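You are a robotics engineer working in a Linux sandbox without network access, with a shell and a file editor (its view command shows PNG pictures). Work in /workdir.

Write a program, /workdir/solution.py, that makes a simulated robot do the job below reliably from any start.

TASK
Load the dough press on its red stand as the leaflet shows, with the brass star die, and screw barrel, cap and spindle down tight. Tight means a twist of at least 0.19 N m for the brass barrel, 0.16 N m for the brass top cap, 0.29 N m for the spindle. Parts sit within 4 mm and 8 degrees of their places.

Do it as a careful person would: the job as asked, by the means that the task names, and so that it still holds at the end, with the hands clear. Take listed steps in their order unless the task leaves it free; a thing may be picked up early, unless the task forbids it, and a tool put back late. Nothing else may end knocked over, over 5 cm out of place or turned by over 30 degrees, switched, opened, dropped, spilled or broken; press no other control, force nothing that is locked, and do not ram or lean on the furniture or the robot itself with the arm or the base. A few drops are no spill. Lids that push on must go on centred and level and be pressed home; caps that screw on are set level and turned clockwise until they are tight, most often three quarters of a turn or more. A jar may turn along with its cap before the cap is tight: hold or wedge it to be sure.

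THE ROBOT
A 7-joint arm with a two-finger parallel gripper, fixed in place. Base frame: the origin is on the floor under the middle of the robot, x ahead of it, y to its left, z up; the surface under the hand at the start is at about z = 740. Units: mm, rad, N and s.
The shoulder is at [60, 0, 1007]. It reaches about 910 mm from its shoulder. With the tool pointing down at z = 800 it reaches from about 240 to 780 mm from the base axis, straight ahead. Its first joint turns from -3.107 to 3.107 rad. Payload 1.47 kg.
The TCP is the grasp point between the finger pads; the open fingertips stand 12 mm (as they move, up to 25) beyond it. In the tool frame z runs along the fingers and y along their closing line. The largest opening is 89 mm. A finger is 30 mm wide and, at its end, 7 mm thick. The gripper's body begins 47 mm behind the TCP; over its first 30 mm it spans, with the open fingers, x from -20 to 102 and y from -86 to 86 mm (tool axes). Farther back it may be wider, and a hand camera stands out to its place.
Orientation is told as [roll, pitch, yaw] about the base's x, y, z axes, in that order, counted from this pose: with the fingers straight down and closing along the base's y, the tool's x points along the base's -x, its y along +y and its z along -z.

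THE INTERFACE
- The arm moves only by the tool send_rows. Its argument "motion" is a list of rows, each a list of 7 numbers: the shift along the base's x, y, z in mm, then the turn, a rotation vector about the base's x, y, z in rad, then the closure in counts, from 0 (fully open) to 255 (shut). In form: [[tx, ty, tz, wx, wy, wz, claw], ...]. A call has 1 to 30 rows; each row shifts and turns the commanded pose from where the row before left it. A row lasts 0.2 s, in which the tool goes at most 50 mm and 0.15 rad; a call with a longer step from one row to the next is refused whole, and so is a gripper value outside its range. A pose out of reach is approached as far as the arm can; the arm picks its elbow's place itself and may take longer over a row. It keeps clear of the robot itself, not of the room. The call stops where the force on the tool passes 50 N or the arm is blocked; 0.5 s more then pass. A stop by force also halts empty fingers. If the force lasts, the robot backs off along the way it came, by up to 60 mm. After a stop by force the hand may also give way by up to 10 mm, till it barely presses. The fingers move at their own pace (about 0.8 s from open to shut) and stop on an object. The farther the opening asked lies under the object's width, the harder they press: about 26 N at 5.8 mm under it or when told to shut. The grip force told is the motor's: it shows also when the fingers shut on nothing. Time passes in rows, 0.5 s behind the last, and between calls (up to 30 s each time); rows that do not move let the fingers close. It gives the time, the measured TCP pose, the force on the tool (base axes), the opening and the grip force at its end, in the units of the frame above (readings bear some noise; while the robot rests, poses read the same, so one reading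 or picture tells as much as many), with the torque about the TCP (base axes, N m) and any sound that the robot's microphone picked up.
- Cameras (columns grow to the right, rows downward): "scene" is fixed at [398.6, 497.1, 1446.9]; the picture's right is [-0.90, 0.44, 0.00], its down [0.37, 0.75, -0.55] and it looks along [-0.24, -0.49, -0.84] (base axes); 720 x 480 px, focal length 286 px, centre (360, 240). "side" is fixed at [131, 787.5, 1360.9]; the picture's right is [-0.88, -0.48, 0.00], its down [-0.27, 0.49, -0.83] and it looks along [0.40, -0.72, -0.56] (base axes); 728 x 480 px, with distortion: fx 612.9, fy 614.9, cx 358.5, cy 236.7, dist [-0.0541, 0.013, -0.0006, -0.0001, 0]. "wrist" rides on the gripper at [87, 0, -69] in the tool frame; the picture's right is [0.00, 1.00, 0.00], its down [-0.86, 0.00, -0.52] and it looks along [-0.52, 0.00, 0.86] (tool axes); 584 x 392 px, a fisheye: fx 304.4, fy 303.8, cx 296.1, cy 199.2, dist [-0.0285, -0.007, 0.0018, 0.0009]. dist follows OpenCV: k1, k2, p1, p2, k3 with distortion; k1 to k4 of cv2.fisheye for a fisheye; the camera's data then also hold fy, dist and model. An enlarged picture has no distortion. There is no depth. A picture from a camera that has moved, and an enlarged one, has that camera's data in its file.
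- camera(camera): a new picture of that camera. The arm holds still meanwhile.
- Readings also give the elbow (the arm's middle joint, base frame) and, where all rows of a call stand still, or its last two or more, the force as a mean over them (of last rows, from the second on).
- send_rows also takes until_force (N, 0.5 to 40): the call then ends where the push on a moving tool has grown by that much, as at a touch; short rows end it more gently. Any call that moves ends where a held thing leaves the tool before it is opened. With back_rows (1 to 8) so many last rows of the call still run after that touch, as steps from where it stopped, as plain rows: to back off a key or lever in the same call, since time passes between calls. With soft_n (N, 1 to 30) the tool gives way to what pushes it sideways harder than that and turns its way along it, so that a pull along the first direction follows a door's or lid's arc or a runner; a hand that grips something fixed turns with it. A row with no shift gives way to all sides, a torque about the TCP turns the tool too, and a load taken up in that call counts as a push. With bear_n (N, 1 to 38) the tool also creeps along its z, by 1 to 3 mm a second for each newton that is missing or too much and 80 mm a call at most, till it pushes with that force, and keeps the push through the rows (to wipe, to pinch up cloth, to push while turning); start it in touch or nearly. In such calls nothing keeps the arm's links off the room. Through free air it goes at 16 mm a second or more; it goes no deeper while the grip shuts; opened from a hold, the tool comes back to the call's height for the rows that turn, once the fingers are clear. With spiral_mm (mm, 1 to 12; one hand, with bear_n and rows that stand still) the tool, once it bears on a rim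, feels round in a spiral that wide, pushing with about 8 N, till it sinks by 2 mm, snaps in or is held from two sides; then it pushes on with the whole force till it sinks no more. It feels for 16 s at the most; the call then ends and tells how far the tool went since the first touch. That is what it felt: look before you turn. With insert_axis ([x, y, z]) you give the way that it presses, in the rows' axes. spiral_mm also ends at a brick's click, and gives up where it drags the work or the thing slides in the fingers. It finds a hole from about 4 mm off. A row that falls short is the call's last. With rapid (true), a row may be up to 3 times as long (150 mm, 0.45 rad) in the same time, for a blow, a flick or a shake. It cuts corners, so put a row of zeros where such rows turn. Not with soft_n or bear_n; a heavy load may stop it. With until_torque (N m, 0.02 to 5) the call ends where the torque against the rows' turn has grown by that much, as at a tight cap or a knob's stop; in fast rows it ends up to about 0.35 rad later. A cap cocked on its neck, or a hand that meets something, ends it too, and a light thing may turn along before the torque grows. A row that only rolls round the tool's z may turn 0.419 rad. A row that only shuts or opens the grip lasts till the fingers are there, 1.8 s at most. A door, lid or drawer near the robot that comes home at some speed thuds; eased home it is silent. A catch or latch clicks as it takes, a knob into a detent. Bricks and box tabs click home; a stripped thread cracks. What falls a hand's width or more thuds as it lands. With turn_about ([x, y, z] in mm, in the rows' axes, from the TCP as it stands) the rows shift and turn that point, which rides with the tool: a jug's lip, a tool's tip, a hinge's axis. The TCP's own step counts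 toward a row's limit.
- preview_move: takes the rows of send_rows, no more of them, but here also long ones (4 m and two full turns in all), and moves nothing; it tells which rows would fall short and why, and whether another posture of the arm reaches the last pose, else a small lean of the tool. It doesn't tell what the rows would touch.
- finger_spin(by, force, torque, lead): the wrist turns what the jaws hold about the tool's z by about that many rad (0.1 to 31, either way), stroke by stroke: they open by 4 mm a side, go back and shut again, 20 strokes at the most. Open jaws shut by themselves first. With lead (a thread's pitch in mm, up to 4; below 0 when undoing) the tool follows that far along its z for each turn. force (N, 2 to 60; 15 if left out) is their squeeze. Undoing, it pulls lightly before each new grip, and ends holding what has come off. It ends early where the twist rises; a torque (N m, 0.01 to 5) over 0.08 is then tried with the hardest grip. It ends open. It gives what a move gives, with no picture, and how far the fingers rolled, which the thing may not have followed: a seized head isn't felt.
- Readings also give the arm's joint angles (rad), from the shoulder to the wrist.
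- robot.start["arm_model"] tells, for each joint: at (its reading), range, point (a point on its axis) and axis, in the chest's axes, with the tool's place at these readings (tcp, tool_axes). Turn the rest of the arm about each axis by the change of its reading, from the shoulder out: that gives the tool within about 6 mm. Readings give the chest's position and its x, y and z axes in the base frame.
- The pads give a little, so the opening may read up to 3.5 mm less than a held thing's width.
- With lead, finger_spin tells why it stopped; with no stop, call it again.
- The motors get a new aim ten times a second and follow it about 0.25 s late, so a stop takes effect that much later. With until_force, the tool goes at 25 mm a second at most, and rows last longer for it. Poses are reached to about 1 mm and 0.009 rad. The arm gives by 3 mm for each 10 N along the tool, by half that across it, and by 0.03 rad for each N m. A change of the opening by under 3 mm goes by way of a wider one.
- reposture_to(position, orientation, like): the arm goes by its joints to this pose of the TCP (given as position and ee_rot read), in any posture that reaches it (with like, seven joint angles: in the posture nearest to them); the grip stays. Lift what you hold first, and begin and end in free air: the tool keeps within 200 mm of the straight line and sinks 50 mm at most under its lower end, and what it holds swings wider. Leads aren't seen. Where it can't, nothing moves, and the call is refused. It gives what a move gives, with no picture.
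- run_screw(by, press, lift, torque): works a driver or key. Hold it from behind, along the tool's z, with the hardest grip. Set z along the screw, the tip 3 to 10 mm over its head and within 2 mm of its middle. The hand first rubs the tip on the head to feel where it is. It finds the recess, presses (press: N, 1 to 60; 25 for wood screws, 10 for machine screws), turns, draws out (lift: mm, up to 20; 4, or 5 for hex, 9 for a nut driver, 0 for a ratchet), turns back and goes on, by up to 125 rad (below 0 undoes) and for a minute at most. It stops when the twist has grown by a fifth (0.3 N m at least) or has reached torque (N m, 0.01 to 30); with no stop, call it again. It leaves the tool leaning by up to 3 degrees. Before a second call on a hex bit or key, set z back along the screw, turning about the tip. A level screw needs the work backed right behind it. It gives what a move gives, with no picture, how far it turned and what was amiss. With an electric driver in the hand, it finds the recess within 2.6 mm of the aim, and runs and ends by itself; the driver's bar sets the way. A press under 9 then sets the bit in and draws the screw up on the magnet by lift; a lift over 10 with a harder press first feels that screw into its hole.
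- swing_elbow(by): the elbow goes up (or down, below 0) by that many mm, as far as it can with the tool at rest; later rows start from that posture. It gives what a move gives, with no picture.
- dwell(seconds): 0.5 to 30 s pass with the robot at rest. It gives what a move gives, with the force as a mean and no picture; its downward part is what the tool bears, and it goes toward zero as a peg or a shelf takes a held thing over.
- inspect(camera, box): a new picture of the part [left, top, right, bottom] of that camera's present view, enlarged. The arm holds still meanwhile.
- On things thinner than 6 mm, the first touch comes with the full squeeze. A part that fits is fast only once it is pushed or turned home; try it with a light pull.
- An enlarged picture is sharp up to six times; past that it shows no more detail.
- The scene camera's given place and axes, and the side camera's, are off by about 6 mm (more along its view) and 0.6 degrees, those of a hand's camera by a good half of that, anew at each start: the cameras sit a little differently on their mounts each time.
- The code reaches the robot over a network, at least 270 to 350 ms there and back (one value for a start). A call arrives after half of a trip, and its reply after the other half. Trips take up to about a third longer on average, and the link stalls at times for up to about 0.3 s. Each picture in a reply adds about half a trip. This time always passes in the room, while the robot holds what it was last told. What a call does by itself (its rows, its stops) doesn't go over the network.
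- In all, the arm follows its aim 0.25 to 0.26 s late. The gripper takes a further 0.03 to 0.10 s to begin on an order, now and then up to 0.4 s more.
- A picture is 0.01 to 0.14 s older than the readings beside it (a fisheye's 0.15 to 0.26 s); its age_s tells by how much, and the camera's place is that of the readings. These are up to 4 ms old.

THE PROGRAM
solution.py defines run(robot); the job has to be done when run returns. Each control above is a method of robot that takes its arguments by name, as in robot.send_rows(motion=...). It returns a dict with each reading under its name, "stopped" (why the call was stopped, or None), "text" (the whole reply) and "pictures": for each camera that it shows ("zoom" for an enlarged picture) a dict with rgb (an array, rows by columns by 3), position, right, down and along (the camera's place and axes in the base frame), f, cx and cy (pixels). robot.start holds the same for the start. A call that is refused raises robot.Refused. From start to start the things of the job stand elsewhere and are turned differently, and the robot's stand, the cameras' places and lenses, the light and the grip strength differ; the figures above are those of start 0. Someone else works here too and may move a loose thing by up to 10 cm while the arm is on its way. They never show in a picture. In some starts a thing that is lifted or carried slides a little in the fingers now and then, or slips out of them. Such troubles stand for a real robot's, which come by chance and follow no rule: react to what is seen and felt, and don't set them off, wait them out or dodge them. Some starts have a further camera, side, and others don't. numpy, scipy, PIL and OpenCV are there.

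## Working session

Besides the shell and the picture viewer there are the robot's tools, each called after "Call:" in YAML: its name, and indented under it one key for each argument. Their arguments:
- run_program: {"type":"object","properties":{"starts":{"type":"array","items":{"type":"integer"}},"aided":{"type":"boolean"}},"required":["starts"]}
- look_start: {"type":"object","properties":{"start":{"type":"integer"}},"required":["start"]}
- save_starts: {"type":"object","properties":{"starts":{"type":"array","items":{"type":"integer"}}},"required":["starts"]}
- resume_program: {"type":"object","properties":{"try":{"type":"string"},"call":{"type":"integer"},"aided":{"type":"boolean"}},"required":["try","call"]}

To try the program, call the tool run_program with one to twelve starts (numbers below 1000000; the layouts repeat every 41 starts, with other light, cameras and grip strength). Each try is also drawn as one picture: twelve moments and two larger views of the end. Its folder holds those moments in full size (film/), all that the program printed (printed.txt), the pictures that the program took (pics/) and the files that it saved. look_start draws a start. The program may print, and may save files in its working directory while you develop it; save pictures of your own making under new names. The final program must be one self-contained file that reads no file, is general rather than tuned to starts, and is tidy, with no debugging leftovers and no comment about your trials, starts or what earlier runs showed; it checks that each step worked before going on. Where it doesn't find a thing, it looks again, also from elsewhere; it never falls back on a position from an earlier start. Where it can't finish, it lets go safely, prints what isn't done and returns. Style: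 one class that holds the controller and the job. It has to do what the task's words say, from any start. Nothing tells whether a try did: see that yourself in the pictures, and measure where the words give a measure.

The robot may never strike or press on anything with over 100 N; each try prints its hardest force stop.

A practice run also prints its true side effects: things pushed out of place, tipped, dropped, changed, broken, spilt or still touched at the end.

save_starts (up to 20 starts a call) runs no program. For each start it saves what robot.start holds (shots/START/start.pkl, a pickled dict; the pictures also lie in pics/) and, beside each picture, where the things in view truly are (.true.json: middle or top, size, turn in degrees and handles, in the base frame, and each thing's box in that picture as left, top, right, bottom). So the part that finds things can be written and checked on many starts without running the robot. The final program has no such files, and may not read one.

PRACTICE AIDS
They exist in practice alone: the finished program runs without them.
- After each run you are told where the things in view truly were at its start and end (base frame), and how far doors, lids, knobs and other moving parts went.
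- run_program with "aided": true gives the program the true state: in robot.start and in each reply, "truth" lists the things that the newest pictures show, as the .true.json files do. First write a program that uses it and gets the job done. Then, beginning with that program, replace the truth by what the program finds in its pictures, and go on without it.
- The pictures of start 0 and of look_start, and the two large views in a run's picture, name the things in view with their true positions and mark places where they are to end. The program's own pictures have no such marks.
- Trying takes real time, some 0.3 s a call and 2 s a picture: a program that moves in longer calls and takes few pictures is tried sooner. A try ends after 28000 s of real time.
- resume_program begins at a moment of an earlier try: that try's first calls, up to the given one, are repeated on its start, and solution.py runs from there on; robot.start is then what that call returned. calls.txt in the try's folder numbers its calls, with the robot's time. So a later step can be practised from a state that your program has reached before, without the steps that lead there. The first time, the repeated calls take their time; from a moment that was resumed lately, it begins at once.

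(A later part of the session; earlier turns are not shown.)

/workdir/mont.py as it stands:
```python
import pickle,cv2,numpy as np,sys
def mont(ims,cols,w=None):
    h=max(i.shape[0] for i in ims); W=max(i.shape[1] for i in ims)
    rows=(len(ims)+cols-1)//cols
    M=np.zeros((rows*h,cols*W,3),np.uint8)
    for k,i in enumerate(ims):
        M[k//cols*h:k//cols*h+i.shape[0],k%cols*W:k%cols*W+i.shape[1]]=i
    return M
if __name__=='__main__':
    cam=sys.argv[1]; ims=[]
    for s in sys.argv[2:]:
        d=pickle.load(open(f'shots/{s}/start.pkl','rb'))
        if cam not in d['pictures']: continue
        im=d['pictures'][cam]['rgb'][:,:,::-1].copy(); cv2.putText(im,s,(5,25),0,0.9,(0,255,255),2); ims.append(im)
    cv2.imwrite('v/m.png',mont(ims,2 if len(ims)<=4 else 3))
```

```bash
cd /workdir && cat src/d_find.py src/e_hand.py src/f_plan.py; sed -n 310,325p src/g_job.py
```

```text
# ---------------------------------------------------------------- finding things in wide pictures

PLATE_TOP = TABLE + 62
PLATE = np.array([36.0, 60.0])


def on_plane(view, image, grid, height, outside=0.0):
    """The image laid out on the level plane at this height."""
    pixels = view.project(grid + UP * height)
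    return np.where(view.shows(pixels), sample(image, pixels), outside).astype(np.float32)


def peaks(score, grid, apart, least):
    """The places where the score has a summit, the highest first, as (score, place)."""
    size = 2 * int(apart / (grid[1, 0, 0] - grid[0, 0, 0])) + 1
    rows, cols = np.nonzero((score >= ndimage.maximum_filter(score, size)) & (score > least))
    found = []
    for k in np.argsort(-score[rows, cols]):
        place = grid[rows[k], cols[k]]
        if all(norm(place - other) > apart for _, other in found):
            found.append((float(score[rows[k], cols[k]]), place))
    return found


def ramp(values, start, end):
    return np.clip((values - start) / (end - start), 0, 1).astype(np.float32)


def redness(view):
    return ramp(view.hue[..., 0] - 0.8 * np.maximum(view.hue[..., 1], 0), 0.15, 0.35)


def wood_hue(views):
    return np.median(np.vstack([view.hue[::8, ::8].reshape(-1, 2) for view in views]), axis=0)


def colour_map(view, colour, wood):
    """How far each pixel has this colour. Hues count from the table's, which takes out the colour cast."""
    red, yellow = np.moveaxis(view.hue - wood, -1, 0)
    light = view.light - np.median(view.light[::8, ::8])
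    if colour == "gold":
        return ramp(yellow - 0.5 * red, 0.15, 0.3) * ramp(yellow, 0.1, 0.25)
    if colour == "yellow":
        return ramp(yellow - 1.5 * red, 0.45, 0.6) * ramp(yellow, 0.42, 0.55)
    if colour == "white":
        return ramp(np.hypot(red + 0.18, (yellow + 0.24) * 0.7), 0.14, 0.08) * ramp(light, -0.8, -0.5)
    return ramp(0.8 * red - yellow, 0.06, 0.11) * ramp(np.abs(red - 0.04), 0.19, 0.12) * ramp(light, -0.05, -0.25)


def neck_scores(view, grid):
    """For each place, how much it looks like a ring on a red plate."""
    cell = grid[1, 0, 0] - grid[0, 0, 0]
    off = np.linalg.norm(ground_grid([0, 0], cell * (40 // cell), cell), axis=2)

    def mean(image, where):
        return cv2.filter2D(image, -1, (where / where.sum()).astype(np.float32))

    red = redness(view)
    plate, top = on_plane(view, red, grid, PLATE_TOP), on_plane(view, red, grid, PLATE_TOP + NECK.height, 1.0)
    return mean(plate, np.abs(off - 35) < 4) * (1 - mean(top, np.abs(off - 22.3) < 2.6)) * (0.6 + 0.4 * mean(top, off < 14))


def plate_scores(view, place, yaws):
    """For each yaw, how well the red patch round this place matches the stand's top plate."""
    local = ground_grid([0, 0], 78, 2)
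    red = on_plane(view, redness(view), local + place * [1, 1, 0], PLATE_TOP)
    scores = []
    for yaw in yaws:
        beyond = (np.abs(local @ turn(UP * yaw))[..., :2] - PLATE).max(2)
        inside = (beyond < -2) & (np.linalg.norm(local, axis=2) > 31)
        scores.append(red[inside].mean() - 0.6 * red[(beyond > 3) & (beyond < 14)].mean())
    return np.array(scores)


def stand_candidates(views):
    """Where the stand may be, the likeliest first, as (score, place of the neck's foot)."""
    grid = ground_grid([200, 0], 780, 3)
    found = []
    for view in views:
        for score, place in peaks(neck_scores(view, grid), grid, 50, 0.15)[:6]:
            found.append((score * plate_scores(view, place, np.arange(24) * np.pi / 24).max(), place + UP * PLATE_TOP))
    merged = []
    for _, place in sorted(found, key=lambda entry: -entry[0]):
        if all(norm(place - other) > 40 for _, other in merged):
            merged.append((sum(score for score, other in found if norm(place - other) < 40), place))
    return sorted(merged, key=lambda entry: -entry[0])


def locate_neck(place, views, mount):
    """Fits the neck's place and the hand camera's offset together, from each view's own sighting."""
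    sightings = []
    for view in views:
        guess = search_outline(NECK, [upright(place)], [view], 14)[0]
        fit = fit_outline(NECK, guess, [view], reaches=(1.5, 1, 0.6), level=True)
        top = fit.pose.along(NECK.height)
        sightings.append((view.project(top), view.scale(top)))

    def misses(values):
        mount[:] = values[3:]
        top = values[:3] + UP * NECK.height
        seen = [(view.project(top) - pixel) / scale / 0.2 for view, (pixel, scale) in zip(views, sightings)]
        return np.r_[np.ravel(seen), (values[2] - PLATE_TOP) / 3, mount / MOUNT_SPREAD]

    values = least_squares(misses, np.r_[place, mount], x_scale=np.r_[1, 1, 1, MOUNT_SPREAD], loss="soft_l1").x
    mount[:] = values[3:]
    return fit_outline(NECK, upright(values[:3]), views, reaches=(1, 0.6, 0.5, 0.5), level=True, mount=mount)


def views_of(shape, centre, views):
    """The views that show most of a part at this place."""
    return [view for view in views if view.shows(view.project(centre), 0.3 * shape.reach * view.scale(centre))]


def identify(shape, place, views, floor, hidden=None):
    """The pose near place that best explains the views, among all ways the part may lie there."""
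    guesses = search_outline(shape, shape.resting_poses(place, floor), views, 18, range(-1, 13, 2), 5, hidden)
    return max((fit_outline(shape, guess, views, hidden=hidden) for guess in guesses), key=lambda fit: fit.merit)


def colour_share(shape, pose, views, wood, hidden=None):
    """How much of the part that can be seen has its colour, in the view with the least glare."""
    shares = [0.0]
    for view in views:
        points = pose.at(shape.mark + 0.85 * (shape.coloured - shape.mark))
        points = points[~hidden(points, view.pose.p)] if hidden else points
        if len(points):
            shares.append(float(sample(colour_map(view, shape.colour, wood), view.project(points)[None]).mean()))
    return max(shares)


def colour_spots(shape, views, wood, grid, floor, known):
    """Places with the part's colour, the best first, leaving out what the known things explain."""
    maps = [colour_map(view, shape.colour, wood) for view in views]
    for view, image in zip(views, maps):
        for points in known:
            pixels = view.project(points)
            if view.shows(pixels).any():
                cv2.fillConvexPoly(image, cv2.convexHull(pixels.astype(np.int32)), 0)
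    spread = 0.45 * np.linalg.norm(shape.coloured - shape.mark, axis=1).max() / (grid[1, 0, 0] - grid[0, 0, 0])
    spots = []
    for height in {5 * round(pose.at(shape.mark)[2] / 5 + 1) for pose in shape.resting_poses(UP, floor)}:
        layers = np.array([on_plane(view, image, grid, height, np.nan) for view, image in zip(views, maps)])
        seen, layers = np.isfinite(layers).sum(0), np.nan_to_num(layers)
        agreed = (layers.max(0) * layers.sum(0) / np.maximum(seen, 1) * (seen > 1)).astype(np.float32)
        score = cv2.GaussianBlur(agreed, (0, 0), spread) - 0.9 * cv2.GaussianBlur(agreed, (0, 0), 2.2 * spread)
        spots += [(value, place + UP * height) for value, place in peaks(score, grid, 20, 0.03)]
    places = []
    for _, place in sorted(spots, key=lambda spot: -spot[0]):
        if all(norm((place - other)[:2]) > 18 for other in places):
            places.append(place)
    return places


def best_sighting(shape, views, wood, spots):
    """The pose that suits the part best in outline and colour, from the spots (place, floor), or None."""
    best, best_merit = None, 0.0
    for place, floor in spots:
        near = views_of(shape, place, views)
        if len(near) > 1:
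            fit = identify(shape, place, near, floor)
            share = colour_share(shape, fit.pose, near, wood)
            if fit.support > 0.45 and share > 0.4 and fit.merit * share > best_merit:
                best, best_merit = fit.pose, fit.merit * share
                if fit.support * share > 0.7:
                    break
    return best


def roughness(views, grid):
    """For each place on the table, how strong an edge most views show there."""
    layers = []
    for view in views:
        flat = np.dstack([on_plane(view, channel, grid, TABLE + 5, np.nan) for channel in cv2.split(view.tone)])
        layers.append(np.sqrt(sum((slope ** 2).sum(2) for slope in np.gradient(flat, axis=(0, 1)))))
    typical = np.ma.median(np.ma.masked_invalid(layers), axis=0).filled(9.0)
    return ramp(typical / (grid[1, 0, 0] - grid[0, 0, 0]), 0.03, 0.06)
# ---------------------------------------------------------------- the hand and the arm

FULL_OPENING = 88.7
CAMERA = Pose(np.array([87.0, 0.0, -69.0]), np.array([[0, 1, 0], [-0.8557, 0, -0.5175], [-0.5175, 0, 0.8557]]).T)
SHOULDER = np.array([60.0, 0.0, 1007.0])
UPPER_ARM, FOREARM = 297.7, 351.1


def fingertip(opening):
    """How far the fingertips stand beyond the TCP."""
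    return float(np.sqrt(55 ** 2 - (opening / 2 - 9) ** 2)) - 29.6


def hand_boxes(opening):
    """One half of the hand as boxes in the tool's frame, the two of the finger first."""
    pad, tip, link = opening / 2, fingertip(opening), 60 + 0.3 * opening
    return np.array([
        [[-16, pad, tip - 8], [16, pad + 7, tip]],
        [[-16, pad, tip - 40], [16, pad + 14, tip - 8]],
        [[-16, pad, tip - 60], [16, pad + 20, tip - 38]],
        [[-16, pad, -80], [16, (pad + 20 + link) / 2, tip - 48]],
        [[-16, pad, -80], [16, link, tip - 58]],
        [[-22, 0, -70], [29, 52, -47]],
        [[-38, 0, -150], [38, 52, -66]],
        [[-57, 0, -122], [-30, 18, -78]],
        [[74, 0, -98], [111, 16, -61]],
        [[30, 0, -128], [80, 10, -80]],
        [[-45, 0, -300], [45, 56, -150]]], float)


@cache
def hand_skin(opening):
    """Points all over the hand, closest together on the fingers."""
    points = []
    for k, (low, high) in enumerate(hand_boxes(opening)):
        counts = np.ceil((high - low) / (4 if k < 2 else 11)).astype(int)
        steps = np.indices(counts + 1).reshape(3, -1).T / counts
        points.append(low + (high - low) * steps[(steps % 1 == 0).any(1)])
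    points = np.vstack(points)
    return np.vstack([points, points * [1, -1, 1]])


def in_boxes(boxes, local, margin=0.0):
    """Which points lie in one of the boxes or in its mirror image."""
    local = np.stack([local[..., 0], np.abs(local[..., 1]), local[..., 2]], -1)[..., None, :]
    return ((local > boxes[:, 0] - margin) & (local < boxes[:, 1] + margin)).all(-1).any(-1)


def azimuth(point):
    return float(np.arctan2(point[1] - SHOULDER[1], point[0] - SHOULDER[0]))


def posture(tool):
    """With the elbow up: the arm's stretch, the wrist's bend and the last joint's angle."""
    flange = tool.along(-247) - SHOULDER
    forearm = outward = unit(flange * [1, 1, 0])
    for _ in range(3):
        across = unit(forearm - tool.axis * (forearm @ tool.axis))
        across = across if across @ outward > 0 else -across
        wrist = flange - 76 * across
        stretch = norm(wrist)
        dip = np.arccos(np.clip((stretch ** 2 + FOREARM ** 2 - UPPER_ARM ** 2) / (2 * stretch * FOREARM), -1, 1))
        forearm = turn(unit(np.cross(UP, wrist)) * (dip + 0.22)) @ unit(wrist)
    bend = np.arctan2(forearm @ across, forearm @ tool.axis)
    return stretch, float(bend), float(np.arctan2(-across @ tool.R[:, 1], across @ tool.R[:, 0]))


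def reachable(tool, spare=8.0):
    stretch, bend, roll = posture(tool)
    return 135 + spare < stretch < UPPER_ARM + FOREARM - spare and bend > 0.15 and -2.75 < roll < 2.55


def rolled_axes(point, roll, lean=0.0):
    """The tool's axes over this point, with the last joint near roll and the back leaning to the robot."""
    bearing = azimuth(point)
    return tool_axes(bearing - np.pi - roll, UP * np.cos(lean) - heading(bearing) * np.sin(lean))


def sweep(start, goal, step, start_roll=None):
    """Poses from start to goal, on an arc round the shoulder and within the last joint's range."""
    ends = []
    for pose, joint in ((start, start_roll), (goal, None)):
        yaw, lean = yaw_and_lean(pose.R)
        bearing, joint = azimuth(pose.p), posture(pose)[2] if joint is None else joint
        roll = joint + wrap(bearing - np.pi - yaw - joint)
        ends.append(np.r_[norm((pose.p - SHOULDER)[:2]), bearing, pose.p[2], roll, turn(-UP * bearing) @ lean])
    change = ends[1] - ends[0]
    length = norm([change[0], change[1] * max(ends[0][0], ends[1][0]), change[2]])
    angle = abs(change[1] - change[3]) + norm(change[4:]) + abs(change[1]) * max(norm(end[4:]) for end in ends)
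    poses = []
    for radius, bearing, height, roll, *lean in np.linspace(*ends, int(max(length / step, angle / 0.14)) + 2):
        axes = turn(turn(UP * bearing) @ lean) @ tool_axes(bearing - np.pi - roll)
        poses.append(Pose(SHOULDER * [1, 1, 0] + radius * heading(bearing) + UP * height, axes))
    return poses


def viewing_pose(target, roll, distance, slant, floor, lean=0.0):
    """A tool pose with the target in the picture, slant off the tool's axis, and the hand above floor."""
    ray = np.array([-np.sin(slant), 0, np.cos(slant)])
    for lean in np.arange(lean, 1.0, 0.1):
        axes = rolled_axes(target, roll, lean)
        tool = Pose(target - axes @ (CAMERA.p + distance * ray), axes)
        rise = max(0.0, floor - tool.at(hand_skin(FULL_OPENING))[:, 2].min())
        tool = tool.shifted(axes @ ray * rise / (axes @ ray)[2])
        if reachable(tool, 20):
            return tool
    return None


# ---------------------------------------------------------------- planning

@dataclass(frozen=True)
class Step:
    """One picture of the leaflet. Heights are those of the part's foot over the stand's plate.

    grips are (height of the pads' middle on the part, reach of the fingertips past it, width there).
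    The part is set on at seat, or let go up to fall above that. Screwed with torque, it ends at home.
    """
    shape: Shape
    grips: tuple
    seat: float
    home: float
    fall: float = 0.0
    torque: float = 0.0


STEPS = (
    Step(DIE, ((8.3, 3.7, 47),), seat=8, home=8),
    Step(BARREL, ((72, 16, 50), (50, 11, 50)), seat=10.3, home=1.5, torque=0.3),
    Step(DOUGH, ((41, 7, 38), (28, 8, 38)), seat=19.5, home=19.5, fall=62),
    Step(PISTON, ((20, 6.5, 16), (7, 4.5, 41)), seat=67.5, home=67.5, fall=19),
    Step(CAP, ((9, 6, 57.6), (14.5, 3.5, 57.6)), seat=92.5, home=83.5, torque=0.26),
    Step(SPINDLE, ((83, 10, 64),), seat=105.7, home=93.5, torque=0.4))
LEAN_LIMIT = 1.1
PITCH = 3.0


class Terrain:
    """The height of what stands on the table, as a map made from points on the things."""
    CELL, HALF = 2.0, 400

    def __init__(self, centre, heights=None):
        self.centre = centre[:2]
        self.grown = {0: np.full((2 * self.HALF + 1,) * 2, TABLE, np.float32) if heights is None else heights}

    def adding(self, *clouds):
        heights = self.grown[0].copy()
        for points in clouds:
            np.maximum.at(heights, self.cells(points), points[:, 2])
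        return Terrain(self.centre, cv2.morphologyEx(heights, cv2.MORPH_CLOSE, np.ones((3, 3), np.uint8)))

    def cells(self, points):
        index = np.clip((points[..., :2] - self.centre) / self.CELL + self.HALF + 0.5, 0, 2 * self.HALF).astype(int)
        return index[..., 0], index[..., 1]

    def height(self, points, margin=0):
        """The greatest height within margin of each point."""
        if margin not in self.grown:
            size = 2 * int(margin / self.CELL) + 1
            self.grown[margin] = cv2.dilate(self.grown[0], cv2.getStructuringElement(cv2.MORPH_ELLIPSE, (size, size)))
        return self.grown[margin][self.cells(points)]

    def gap(self, points, margin=0):
        """How far the points could sink together."""
        return float((points[:, 2] - self.height(points, margin)).min())

    def hides(self, points, eye):
        sight = points[:, None] + unit(eye - points)[:, None] * np.arange(5.0, 150.0, 3.0)[:, None]
        return (sight[..., 2] < self.height(sight) - 2).any(1)


def slab(half_x, half_y, height):
    grid = ground_grid([0, 0], max(half_x, half_y), 2).reshape(-1, 3)
    return grid[(np.abs(grid[:, 0]) <= half_x) & (np.abs(grid[:, 1]) <= half_y)] + UP * height


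STAND_SKIN = np.vstack([slab(*PLATE, 0), slab(54, 60, -54), NECK.skin])


def leaflet_slope(foot):
    """The space that is left to the leaflets, which lean back behind the work, in the stand's frame."""
    x, y = np.mgrid[0:300:3.0, -700:700:3.0].reshape(2, -1)
    return np.c_[foot + x, y, np.minimum(1.43 * x, 265) + TABLE - PLATE_TOP]


def ground_under(shape, pose):
    """What the part rests on: a level patch or, if it stands askew, the slope up to the edge that tips it."""
    points = ground_grid(pose.at(shape.middle), shape.reach + 25, 2).reshape(-1, 3)
    points[:, 2] = lowest = pose.at(shape.skin)[:, 2].min()
    if pose.tilt < 0.7:
        points[:, 2] += np.clip((pose.p - points) @ pose.axis / pose.axis[2], 0, 14)
    return points[points[:, 2] >= lowest] - UP


@dataclass(eq=False)
class Hold:
    """A way to hold a part: its pose in the tool's frame, where it is pinched, its width there and a cost."""
    held: Pose
    height: float
    width: float
    cost: float = 0.0

    def standoff(self, shape):
        """How far the tool must draw back for its fingertips to be well clear of the part."""
        return fingertip(self.width) - self.held.at(shape.skin)[:, 2].min() + 14


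@cache
def holds_of(step):
    """All ways to hold the part, from straight down its axis to pitched about the pads' closing line."""
    holds = []
    for rank, (height, depth, width) in enumerate(step.grips):
        for pitch in np.radians([0, 10, 20, 30, 45, 60, 75, 90, 105, 120, 135, 150, 165, 180]):
            for side, offset in [(1, 0)] if pitch == 0 else [(s, o) for s in (1, -1) for o in (0, 10, -10)]:
                axes = turn([0, side * pitch, 0]) @ TOOL_DOWN
                held = Pose(UP * height - axes @ [offset, 0, fingertip(width) - depth], axes).inverse()
                if not in_boxes(hand_boxes(width + 1), held.at(step.shape.skin)).any():
                    holds.append(Hold(held, height, width, 3 * pitch + 0.6 * rank + 0.02 * abs(offset)))
    return holds


def lean_of(tool):
    return float(np.arccos(np.clip(-tool.axis[2], -1, 1)))


def crowding(terrain, points):
    """How near the points come to the things beside them: 0 for plenty of room, infinite for a touch."""
    for margin, cost in ((2, np.inf), (4, 2.5), (8, 1.0), (16, 0.3)):
        if terrain.gap(points, margin) < 0.4:
            return cost
    return 0.0


def plan_grasp(step, pose, terrain, risk, leads_on):
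    """The best grasp (hold, tool, opening) that the arm reaches, that touches nothing else and leads on, or None.

    The queue holds each grasp first at the least that it can cost, and once checked at its full cost.
    """
    queue, order = [], count()
    for yaw in np.linspace(0, 2 * np.pi, 36 if len(step.shape.bodies) == 1 else 2, endpoint=False):
        part = pose @ Pose(np.zeros(3), turn(UP * yaw))
        for hold in holds_of(step):
            tool = part @ hold.held.inverse()
            if lean_of(tool) < LEAN_LIMIT:
                heappush(queue, (hold.cost + lean_of(tool), next(order), hold, tool, None))
    while queue:
        cost, _, hold, tool, opening = heappop(queue)
        back = tool.shifted(-tool.axis * hold.standoff(step.shape))
        if opening:
            return hold, tool, opening
        if reachable(tool) and reachable(back) and leads_on(hold):
            for opening, narrow in ((hold.width + 14, 0.0), (hold.width + 7, 0.5)):
                swept = np.vstack([tool.at(hand_skin(opening)), tool.at(hand_skin(hold.width)), back.at(hand_skin(opening))])
                more = narrow + crowding(terrain, swept) + 0.1 * abs(posture(tool)[2])
                if np.isfinite(more):
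                    heappush(queue, (cost + more + risk(tool, opening), next(order), hold, tool, opening))
    return None


def free_turn(tool, about, most):
    """How far the arm can turn the tool clockwise round the upright line through about."""
    for angle in np.arange(0.0, most, 0.3):
        if not reachable(tool.turned(-UP * (angle + 0.3), about)):
            return angle
    return most


def plan_release(hold, places, terrain, fall, roll):
    """The best tool pose for letting the part go in one of these poses or up to fall above it, or None."""
    options = []
    for rank, place in places:
        tool = place @ hold.held.inverse()
        if lean_of(tool) > LEAN_LIMIT:
            continue
        hand = np.vstack([tool.at(hand_skin(hold.width)), tool.at(hand_skin(hold.width + 8))])
        rise = max(0.0, (1.5 if fall else 0.2) - terrain.gap(hand))
        tool = tool.shifted(UP * rise)
        if rise <= fall and reachable(tool) and reachable(tool.shifted(UP * 50)):
            crowded = terrain.gap(hand[hand[:, 2] > hand[:, 2].min() + 35] + UP * rise, 16) < 0
            options.append((rank + crowded + 0.3 * abs(posture(tool)[2] - roll), tool))
    return min(options, key=lambda option: option[0], default=(0, None))[1]


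        self.settle(tool.shifted(-tool.axis * hold.standoff(shape)))
        if self.feel(tool.axis * hold.standoff(shape), 4, 4) and (tool.p - self.tool.p) @ tool.axis > 1.2:
            self.blocked.append(tool)
            raise Mishap(f"the fingers met something beside the {shape.name}")
        self.grip(0)
        self.hold = replace(hold, held=hold.held.shifted(self.tool.local(tool.p) * [1, 0, 1]))
        log('gripped', self.state['opening'], self.tool.p - tool.p, self.state['wrist_force'], np.array(self.state['joint angles']))  #DEV
        if not self.holding:
            self.blocked.append(tool)
            raise Mishap(f"the fingers didn't close on the {shape.name} as they should")
        self.terrain = self.around
        if self.feel(seen.axis * 50 if shape is SPINDLE and shape.in_post(seen) else UP * 15, 5, 14):
            self.let_go(shape)
            raise Mishap(f"the {shape.name} didn't come up")

    def measure_held(self, shape):
```

```bash
cd /workdir && cat runs/023_start3/log.txt | cut -c1-220; echo ------; head -60 runs/023_start5/log.txt | cut -c1-220; ls runs/023_start3; cat dev.py
```

```text
neck [619.99 120.41 802.63] 0.9987413287162781 [-0.14 -0.93 -2.64  0.   -0.   -0.01]
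examine brass star die [-0.6 0.3 0.4 t2/0] [-0.2 0.4 0.5 t1/0] sup 1.00 col 0.99
grasp hold 0.00 lean 0.02 open 61 via None crowd 0.0 risk 0.19 [311.35   0.44   1.12]
pregrasp [-0.1 0.1 1.4 t1/0] 0.99 [-0.2 0.4 0.9 t1/0] 1.00
gripped 47.0 [-0.6  -0.92 -1.2 ] [0.4, 0.0, 0.2] [ 1.08  0.27 -0.96  2.54  0.46  0.47  0.77]
held 0.99 0.99 0.99 0.99 [ 0.33  0.25 -0.3 ] 0.7 [0.7 0.3 0.9 t1/1]
examine brass star die [0.1 -0.4 1.4 t0/0] [0.2 -0.4 0.4 t1/0] sup 1.00 col 0.98
grasp hold 0.00 lean 0.02 open 61 via None crowd 0.0 risk 0.00 [403.85   0.58  -0.03]
pregrasp [0.5 -0.2 0.9 t1/0] 1.00 [0.2 -0.4 0.5 t1/0] 0.99
gripped 46.6 [ 0.65  0.31 -0.7 ] [-0.3, -0.7, 0.0] [ 1.16  0.48 -0.69  2.18  0.48  0.65 -0.39]
held 1.00 1.00 1.00 0.98 [-0.3   0.11  0.48] 1.5 [0.7 0.2 0.4 t1/1]
examine brass star die [0.3 0.3 0.4 t0/0] [0.2 0.6 0.4 t1/0] sup 1.00 col 0.98
grasp hold 0.00 lean 0.02 open 61 via None crowd 0.0 risk 0.00 [399.33   0.56  -0.2 ]
pregrasp [0.4 1.1 1.2 t1/0] 1.00 [0.1 0.6 0.5 t1/0] 1.00
gripped 46.7 [ 1.56 -1.42 -0.57] [0.3, 0.5, 0.8] [ 1.05  0.43 -0.58  2.21  0.38  0.6  -0.5 ]
held 1.00 1.00 1.00 1.00 [-0.23  0.02  0.17] 1.6 [-0.6 -0.2 -0.0 t1/1]
examine brass star die [0.3 -0.3 0.7 t0/0] [0.2 -0.2 0.1 t1/0] sup 1.00 col 0.98
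grasp hold 0.00 lean 0.01 open 61 via None crowd 0.0 risk 0.00 [399.9    0.56  -0.2 ]
pregrasp [0.8 0.2 1.1 t1/0] 1.00 [0.3 -0.3 0.3 t1/0] 0.99
gripped 46.8 [ 0.98 -0.78 -0.47] [-1.0, 0.9, 0.4] [ 0.94  0.4  -0.46  2.21  0.3   0.58 -0.44]
held 1.00 1.00 1.00 0.99 [-0.2   0.04  0.12] 2.0 [0.3 0.1 0.3 t2/1]
examine brass star die [-0.0 0.2 0.5 t0/0] [-0.3 0.3 0.3 t1/0] sup 1.00 col 0.99
grasp hold 0.00 lean 0.02 open 61 via None crowd 0.0 risk 0.00 [399.57   0.56  -0.2 ]
pregrasp [0.5 0.7 1.4 t1/0] 0.99 [-0.2 0.3 0.3 t1/0] 1.00
gripped 46.4 [1.13 1.74 0.14] [-0.8, 0.2, 0.1] [ 0.84  0.38 -0.36  2.22  0.22  0.57 -0.38]
held 0.99 0.99 0.99 0.99 [-0.18 -0.03 -0.09] 2.1 [-0.1 0.2 0.1 t2/1]
held 1.00 1.00 0.99 1.00 [-0.08  0.07  0.03] 0.3 [0.3 0.0 0.5 t0/2]
examine brass star die [-0.2 -0.3 0.7 t0/0] [0.3 -0.1 0.3 t1/0] sup 0.99 col 0.99
grasp hold 0.00 lean 0.02 open 61 via None crowd 0.0 risk 0.00 [403.3    0.58  -0.03]
pregrasp [0.4 0.2 1.1 t1/0] 1.00 [0.2 -0.1 0.6 t1/0] 1.00
gripped 46.4 [-0.59  0.4   0.26] [0.3, 0.4, -0.1] [ 0.75  0.37 -0.27  2.21  0.15  0.58 -0.16]
held 1.00 1.00 0.99 0.98 [-0.4  -0.23  0.11] 1.9 [-0.1 -0.0 0.2 t2/1]
set on short 0.4 [-0.8   0.23  8.44] True [-0.4, 0.6, -1.0] 46.4
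on press brass star die [-0.71  0.27 -0.09] tilt 1.0 sup 1.00 col 0.95 [0.3 0.7 0.5 t1/0]
examine brass barrel [0.6 0.1 0.9 t0/0] [0.5 0.1 0.8 t0/0] sup 0.98 col 0.97
grasp hold 0.00 lean 0.00 open 64 via None crowd 0.0 risk 0.00 [343.27   0.64  -0.06]
pregrasp [1.0 0.5 1.2 t0/0] 0.95 [0.5 0.2 0.7 t0/0] 0.97
gripped 49.6 [ 0.12  0.51 -0.63] [-0.1, -2.2, 3.2] [ 0.88  0.08 -0.59  2.44  0.08  0.63 -0.11]
held 0.88 0.88 0.76 0.49 [ 0.46 -0.1  -0.55] 0.1 [0.8 0.4 1.4 t0/0]
set on short 2.0 [ 0.07 -0.02 12.33] True [0.7, 1.4, -2.1] 49.6
spiral short 2.1 [-0.35  0.16 12.43] None
on press brass barrel [0.36 0.21 9.54] tilt 0.1 sup 0.98 col 0.83 [0.3 0.6 0.7 t0/0]
spin 19.042 the twist at the wrist rose to the torque asked for 
on press brass barrel [ 0.14 -0.05  0.05] tilt 0.1 sup 0.96 col 0.80 [0.1 0.4 0.2 t0/0]
examine dough roll [0.6 0.5 1.7 t0/0] [0.4 0.7 1.3 t0/0] sup 0.85 col 1.00
grasp hold 0.00 lean 0.00 open 52 via None crowd 0.0 risk 0.00 [378.98   0.62  -0.05]
pregrasp [-0.5 0.7 -0.3 t0/0] 0.96 [0.2 0.6 0.7 t0/0] 0.94
gripped 37.4 [-0.49 -0.08 -0.36] [0.8, 0.3, 0.1] [-0.11  0.23 -0.29  2.3   0.12  0.62 -0.14]
held 0.87 0.87 0.86 0.87 [-0.41 -0.35  0.55] 0.6 [-0.5 -0.3 0.2 t1/0]
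set on short -2.3 [ 0.93  1.57 61.1 ] False [-0.4, 0.0, 0.1] 37.4
on press dough roll [ 2.25  1.31 -1.5 ] tilt 1.5 sup 0.94 col 0.46 [0.2 -0.3 -1.4 t1/0]
examine white piston [0.5 0.4 1.6 t0/0] [0.5 0.5 0.5 t2/0] sup 0.92 col 1.00
grasp hold 0.72 lean 0.15 open 23 via None crowd 0.3 risk 0.96 [632.89   1.06  -0.97]
pregrasp [0.7 -0.2 -0.1 t2/0] 0.86 [0.5 0.4 0.6 t2/0] 0.92
gripped 15.9 [-0.57  0.24 -0.72] [-0.1, -0.5, 0.2] [ 0.01  1.15  0.26  0.85 -0.15  1.05 -0.87]
held 0.71 0.72 0.70 0.71 [-0.15  0.49 -0.35] 1.3 [-0.1 -0.2 0.9 t2/2]
set on short -0.4 [ 0.48  0.56 81.98] False [0.7, -2.2, 0.7] 15.9
on press white piston [ 0.46  0.31 -1.38] tilt 1.9 sup 0.98 col 0.99 [0.4 0.7 -1.3 t2/0]
examine brass top cap [0.0 0.1 1.2 t1/0] [-0.0 0.0 0.8 t0/0] sup 0.95 col 0.98
grasp hold 0.52 lean 0.17 open 71.6 via None crowd 0.3 risk 0.30 [600.68   0.8    0.19]
pregrasp [0.1 0.0 1.3 t0/0] 0.99 [-0.0 0.1 0.9 t0/0] 0.98
gripped 57.8 [-0.07  0.49  1.95] [-0.4, -0.7, 0.4] [-0.28  0.99  0.07  1.18 -0.12  0.81  0.23]
held 0.96 0.96 0.97 0.97 [ 0.75  0.05 -0.64] 0.3 [0.0 -0.3 0.8 t0/0]
set on short 1.0 [-0.35 -0.23 93.5 ] True [0.5, -0.1, -1.3] 57.8
on press brass top cap [0.36 0.13 9.16] tilt 0.2 sup 0.95 col 0.97 [0.3 0.5 0.8 t0/0]
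spin 18.518 the twist at the wrist rose to the torque asked for 
on press brass top cap [ 0.24 -0.1   0.06] tilt 0.2 sup 0.94 col 0.96 [0.2 0.3 0.7 t0/0]
examine spindle [-0.1 -0.2 1.0 t1/0] [-1.1 0.4 0.4 t2/0] sup 0.80 col 0.73
grasp hold 0.00 lean 0.04 open 78 via None crowd 0.0 risk 0.00 [571.86   1.09  -0.09]
pregrasp [-0.6 0.4 1.1 t2/0] 0.85 [-1.1 0.3 0.6 t2/0] 0.84
gripped 63.9 [1.23 0.97 0.3 ] [-0.4, -0.1, 0.3] [-0.03  0.71 -0.08  1.38  0.04  1.09 -0.11]
held 0.94 0.93 0.76 0.75 [-0.33  0.65 -0.82] 2.1 [-0.2 0.6 1.5 t2/2]
set on short 0.8 [  0.51   0.17 106.55] True [-0.4, 1.5, 0.6] 63.9
thread 4.5 rise 0.0 [-5.85, 2.85, -3.14] [ -0.66   0.11 104.45]
on press spindle [ 0.15 -0.17  9.48] tilt 0.4 sup 0.83 col 0.73 [0.1 0.2 0.6 t0/0]
  0.87:0.13   0.92:0.14   0.97:0.17   1.02:0.19   1.06:0.18   1.11:0.21   1.16:0.19   1.21:0.22   1.25:0.25   1.30:0.27   1.35:0.27   1.40:0.28   1.45:0.29   1.50:0.35   1.54:0.35   1.59:0.39   1.64:0.38   1.69:0.43 on p
------
neck [519.64 220.17 802.28] 0.9931114315986633 [-1.78 -0.29  0.58  0.   -0.   -0.  ]
examine brass star die [0.1 -0.4 -0.2 t0/0] [0.1 -0.1 -0.3 t1/0] sup 1.00 col 0.99
grasp hold 0.00 lean 0.02 open 61 via None crowd 0.0 risk 0.10 [305.12   0.43  -0.58]
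pregrasp [0.1 0.0 0.1 t1/0] 1.00 [-0.0 -0.1 -0.1 t1/0] 1.00
gripped 46.9 [0.97 0.09 0.47] [-0.5, 0.3, -0.3] [ 0.89  0.14 -0.44  2.57  0.11  0.44 -0.69]
held 0.94 0.98 0.98 0.98 [ 0.43 -0.64 -1.15] 0.8 [-0.5 0.5 1.2 t1/1]
held 0.98 0.98 1.00 0.98 [-0.04  0.28  0.73] 2.2 [-1.0 0.5 -0.1 t2/1]
examine brass star die [-0.4 0.3 0.5 t0/0] [-0.4 -0.0 -0.1 t0/0] sup 0.99 col 0.99
grasp hold 0.00 lean 0.01 open 61 via None crowd 0.0 risk 0.00 [260.58   0.4    0.12]
pregrasp [0.5 0.5 1.6 t0/0] 0.99 [-0.4 -0.0 0.2 t0/0] 0.99
gripped 46.7 [-0.45 -0.24  0.61] [0.0, -0.1, 0.7] [ 0.98  0.01 -0.33  2.73  0.01  0.4   0.12]
held 0.98 0.99 0.98 0.99 [-0.2  -0.29 -0.12] 2.1 [-0.5 0.1 0.3 t2/1]
set on short 1.0 [0.19 0.19 9.  ] True [0.0, -0.4, 0.1] 46.7
on press brass star die [ 0.37  0.02 -0.06] tilt 1.1 sup 0.99 col 0.97 [0.0 0.2 0.2 t1/0]
examine brass barrel [0.0 -0.2 0.6 t0/0] [0.2 0.6 0.3 t0/0] sup 0.97 col 0.96
grasp hold 0.00 lean 0.00 open 64 via None crowd 0.0 risk 0.00 [362.07   0.65   0.08]
pregrasp [0.3 0.7 0.8 t0/0] 0.97 [0.2 0.6 0.5 t0/0] 0.96
gripped 49.6 [ 0.21 -0.25 -0.3 ] [0.4, 0.8, -0.5] [ 0.81  0.12 -0.03  2.37  0.    0.65  0.08]
held 0.89 0.89 0.80 0.52 [ 0.32 -0.18 -0.54] 0.2 [0.5 0.5 1.0 t0/0]
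set on short 1.7 [ 0.01  0.25 12.04] True [0.8, -0.1, -3.3] 49.4
on press brass barrel [-0.04  0.07  9.58] tilt 0.1 sup 1.00 col 0.84 [-0.4 0.2 0.4 t0/0]
spin 19.042 the twist at the wrist rose to the torque asked for 
on press brass barrel [ 0.05  0.11 -0.14] tilt 0.1 sup 0.99 col 0.82 [-0.3 0.3 -0.4 t0/0]
examine dough roll [0.2 -0.7 0.5 t0/0] [0.2 -0.3 0.4 t0/0] sup 0.92 col 1.00
grasp hold 0.00 lean 0.00 open 52 via None crowd 0.0 risk 0.00 [544.16   0.9   -0.6 ]
pregrasp [-16.6 74.5 -0.4 t0/0] 0.08 [-15.8 72.7 0.3 t0/0] 0.91
MISHAP the dough roll isn't where it was 397.9
examine dough roll [-15.8 72.7 0.4 t0/0] [-30.3 84.3 -7.4 t78/0] sup 0.31 col 0.00
examine dough roll [-0.2 -0.1 -0.2 t0/0] [-0.5 0.5 0.2 t0/0] sup 0.94 col 1.00
grasp hold 0.00 lean 0.00 open 52 via None crowd 0.0 risk 0.00 [556.37   0.93  -0.71]
pregrasp [-0.9 0.1 -0.3 t0/0] 0.95 [-0.6 0.4 0.1 t0/0] 0.96
gripped 37.7 [ 0.27 -0.08  0.67] [1.0, 0.1, -0.5] [ 0.13  0.74 -0.19  1.48  0.15  0.93 -0.8 ]
held 0.93 0.91 0.91 0.91 [-0.24 -0.58  0.31] 0.6 [-0.7 -0.7 -0.3 t1/0]
set on short -1.1 [ 0.2   0.17 61.15] False [-0.4, 0.2, -0.5] 37.1
on press dough roll [ 0.69  0.33 -1.65] tilt 1.4 sup 0.91 col 0.36 [0.3 -0.5 -1.9 t1/0]
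on press dough roll [ 0.46  0.92 -1.22] tilt 0.9 sup 0.98 col 0.16 [0.1 0.1 -1.4 t1/0]
examine dough roll [-0.2 -0.7 41.4 t0/0] [1.5 -0.1 34.9 t19/0] sup 0.45 col 0.62
MISHAP the dough roll wasn't found 682.2
MISHAP the dough roll wasn't found 878.4
MISHAP the dough roll wasn't found 1070.7
MISHAP the dough roll wasn't found 1265.1
MISHAP the dough roll wasn't found 1455.6
MISHAP the dough roll wasn't found 1651.9
MISHAP the dough roll wasn't found 1846.0
MISHAP the dough roll wasn't found 2042.5
MISHAP the dough roll wasn't found 2234.9
MISHAP the dough roll wasn't found 2431.2
calls.txt
film
film.png
log.txt
pics
printed.txt
solution.py
state.pkl
import glob,pickle,json,time,sys,os
for f in sorted(glob.glob('/workdir/src/[a-g]_*.py')): exec(compile(open(f).read(),f,'exec'))
from mont import mont
np.set_printoptions(suppress=True,precision=3,linewidth=170)
def lz(f): return list(pickle.load(open(f,'rb'))['pictures'].values())[0]
def draw(view,shape,pose,im=None,z=1,col=(255,0,255),hidden=None):
    if im is None: im=cv2.resize(np.clip(view.rgb,0,255).astype(np.uint8)[:,:,::-1],None,fx=z,fy=z,interpolation=cv2.INTER_CUBIC).copy()
    for u in view.outline(shape,pose,2.5,hidden)[1]:
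        if np.all(np.abs(u)<5000): cv2.circle(im,tuple(np.round(((u+.5)*z-.5)*16).astype(int)),14,col,-1,cv2.LINE_AA,4)
    return im
def loadpic(path):
    d=json.load(open(path[:-4]+'.json')); d['rgb']=cv2.imread(path)[:,:,::-1].copy(); return d
def tilts(shape,xy,angles=(0,.2,.4),z=741):
    out=[]
    for t in angles:
        for a in np.arange(1 if t==0 else 8 if t<.3 else 12)*2*np.pi/(8 if t<.3 else 12):
            R=turn(heading(a)*t); c=R@shape.middle
            out.append(Pose(np.array([xy[0]-c[0],xy[1]-c[1],z-(shape.skin@R.T)[:,2].min()]),R))
    return out
def rundir(s): return glob.glob(f'/workdir/runs/01[2-5]_start{s}')[0]
def runpics(s): return [loadpic(f) for f in sorted(glob.glob(rundir(s)+'/pics/*_zoom.png'))]
def info(s): return json.load(open(rundir(s)+'/info.json'))
def survey(s,blur=.8):
    mount,p,yaw=pickle.load(open('/workdir/v/cal.pkl','rb'))[s]
    return [View(q,mount,blur) for q in runpics(s)[7:]],Pose(p,turn(UP*yaw)),info(s)['truth']
PARTS=[DIE,BARREL,DOUGH,PISTON,CAP,SPINDLE]
def crop(view,shape,pose,size=300,mark=True,extra=1.25):
    c=pose.at(shape.middle); h=shape.reach*extra*view.scale(c); u=view.project(c); z=size/(2*h)
    M=np.array([[z,0,size/2-z*u[0]],[0,z,size/2-z*u[1]]]); im=cv2.warpAffine(np.clip(view.rgb,0,255).astype(np.uint8)[:,:,::-1],M,(size,size),flags=cv2.INTER_CUBIC)
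    if mark:
        for p in view.outline(shape,pose,4)[1]: cv2.circle(im,tuple(np.round((M@np.r_[p,1])*16).astype(int)),14,(255,0,255),-1,cv2.LINE_AA,4)
    return im
```

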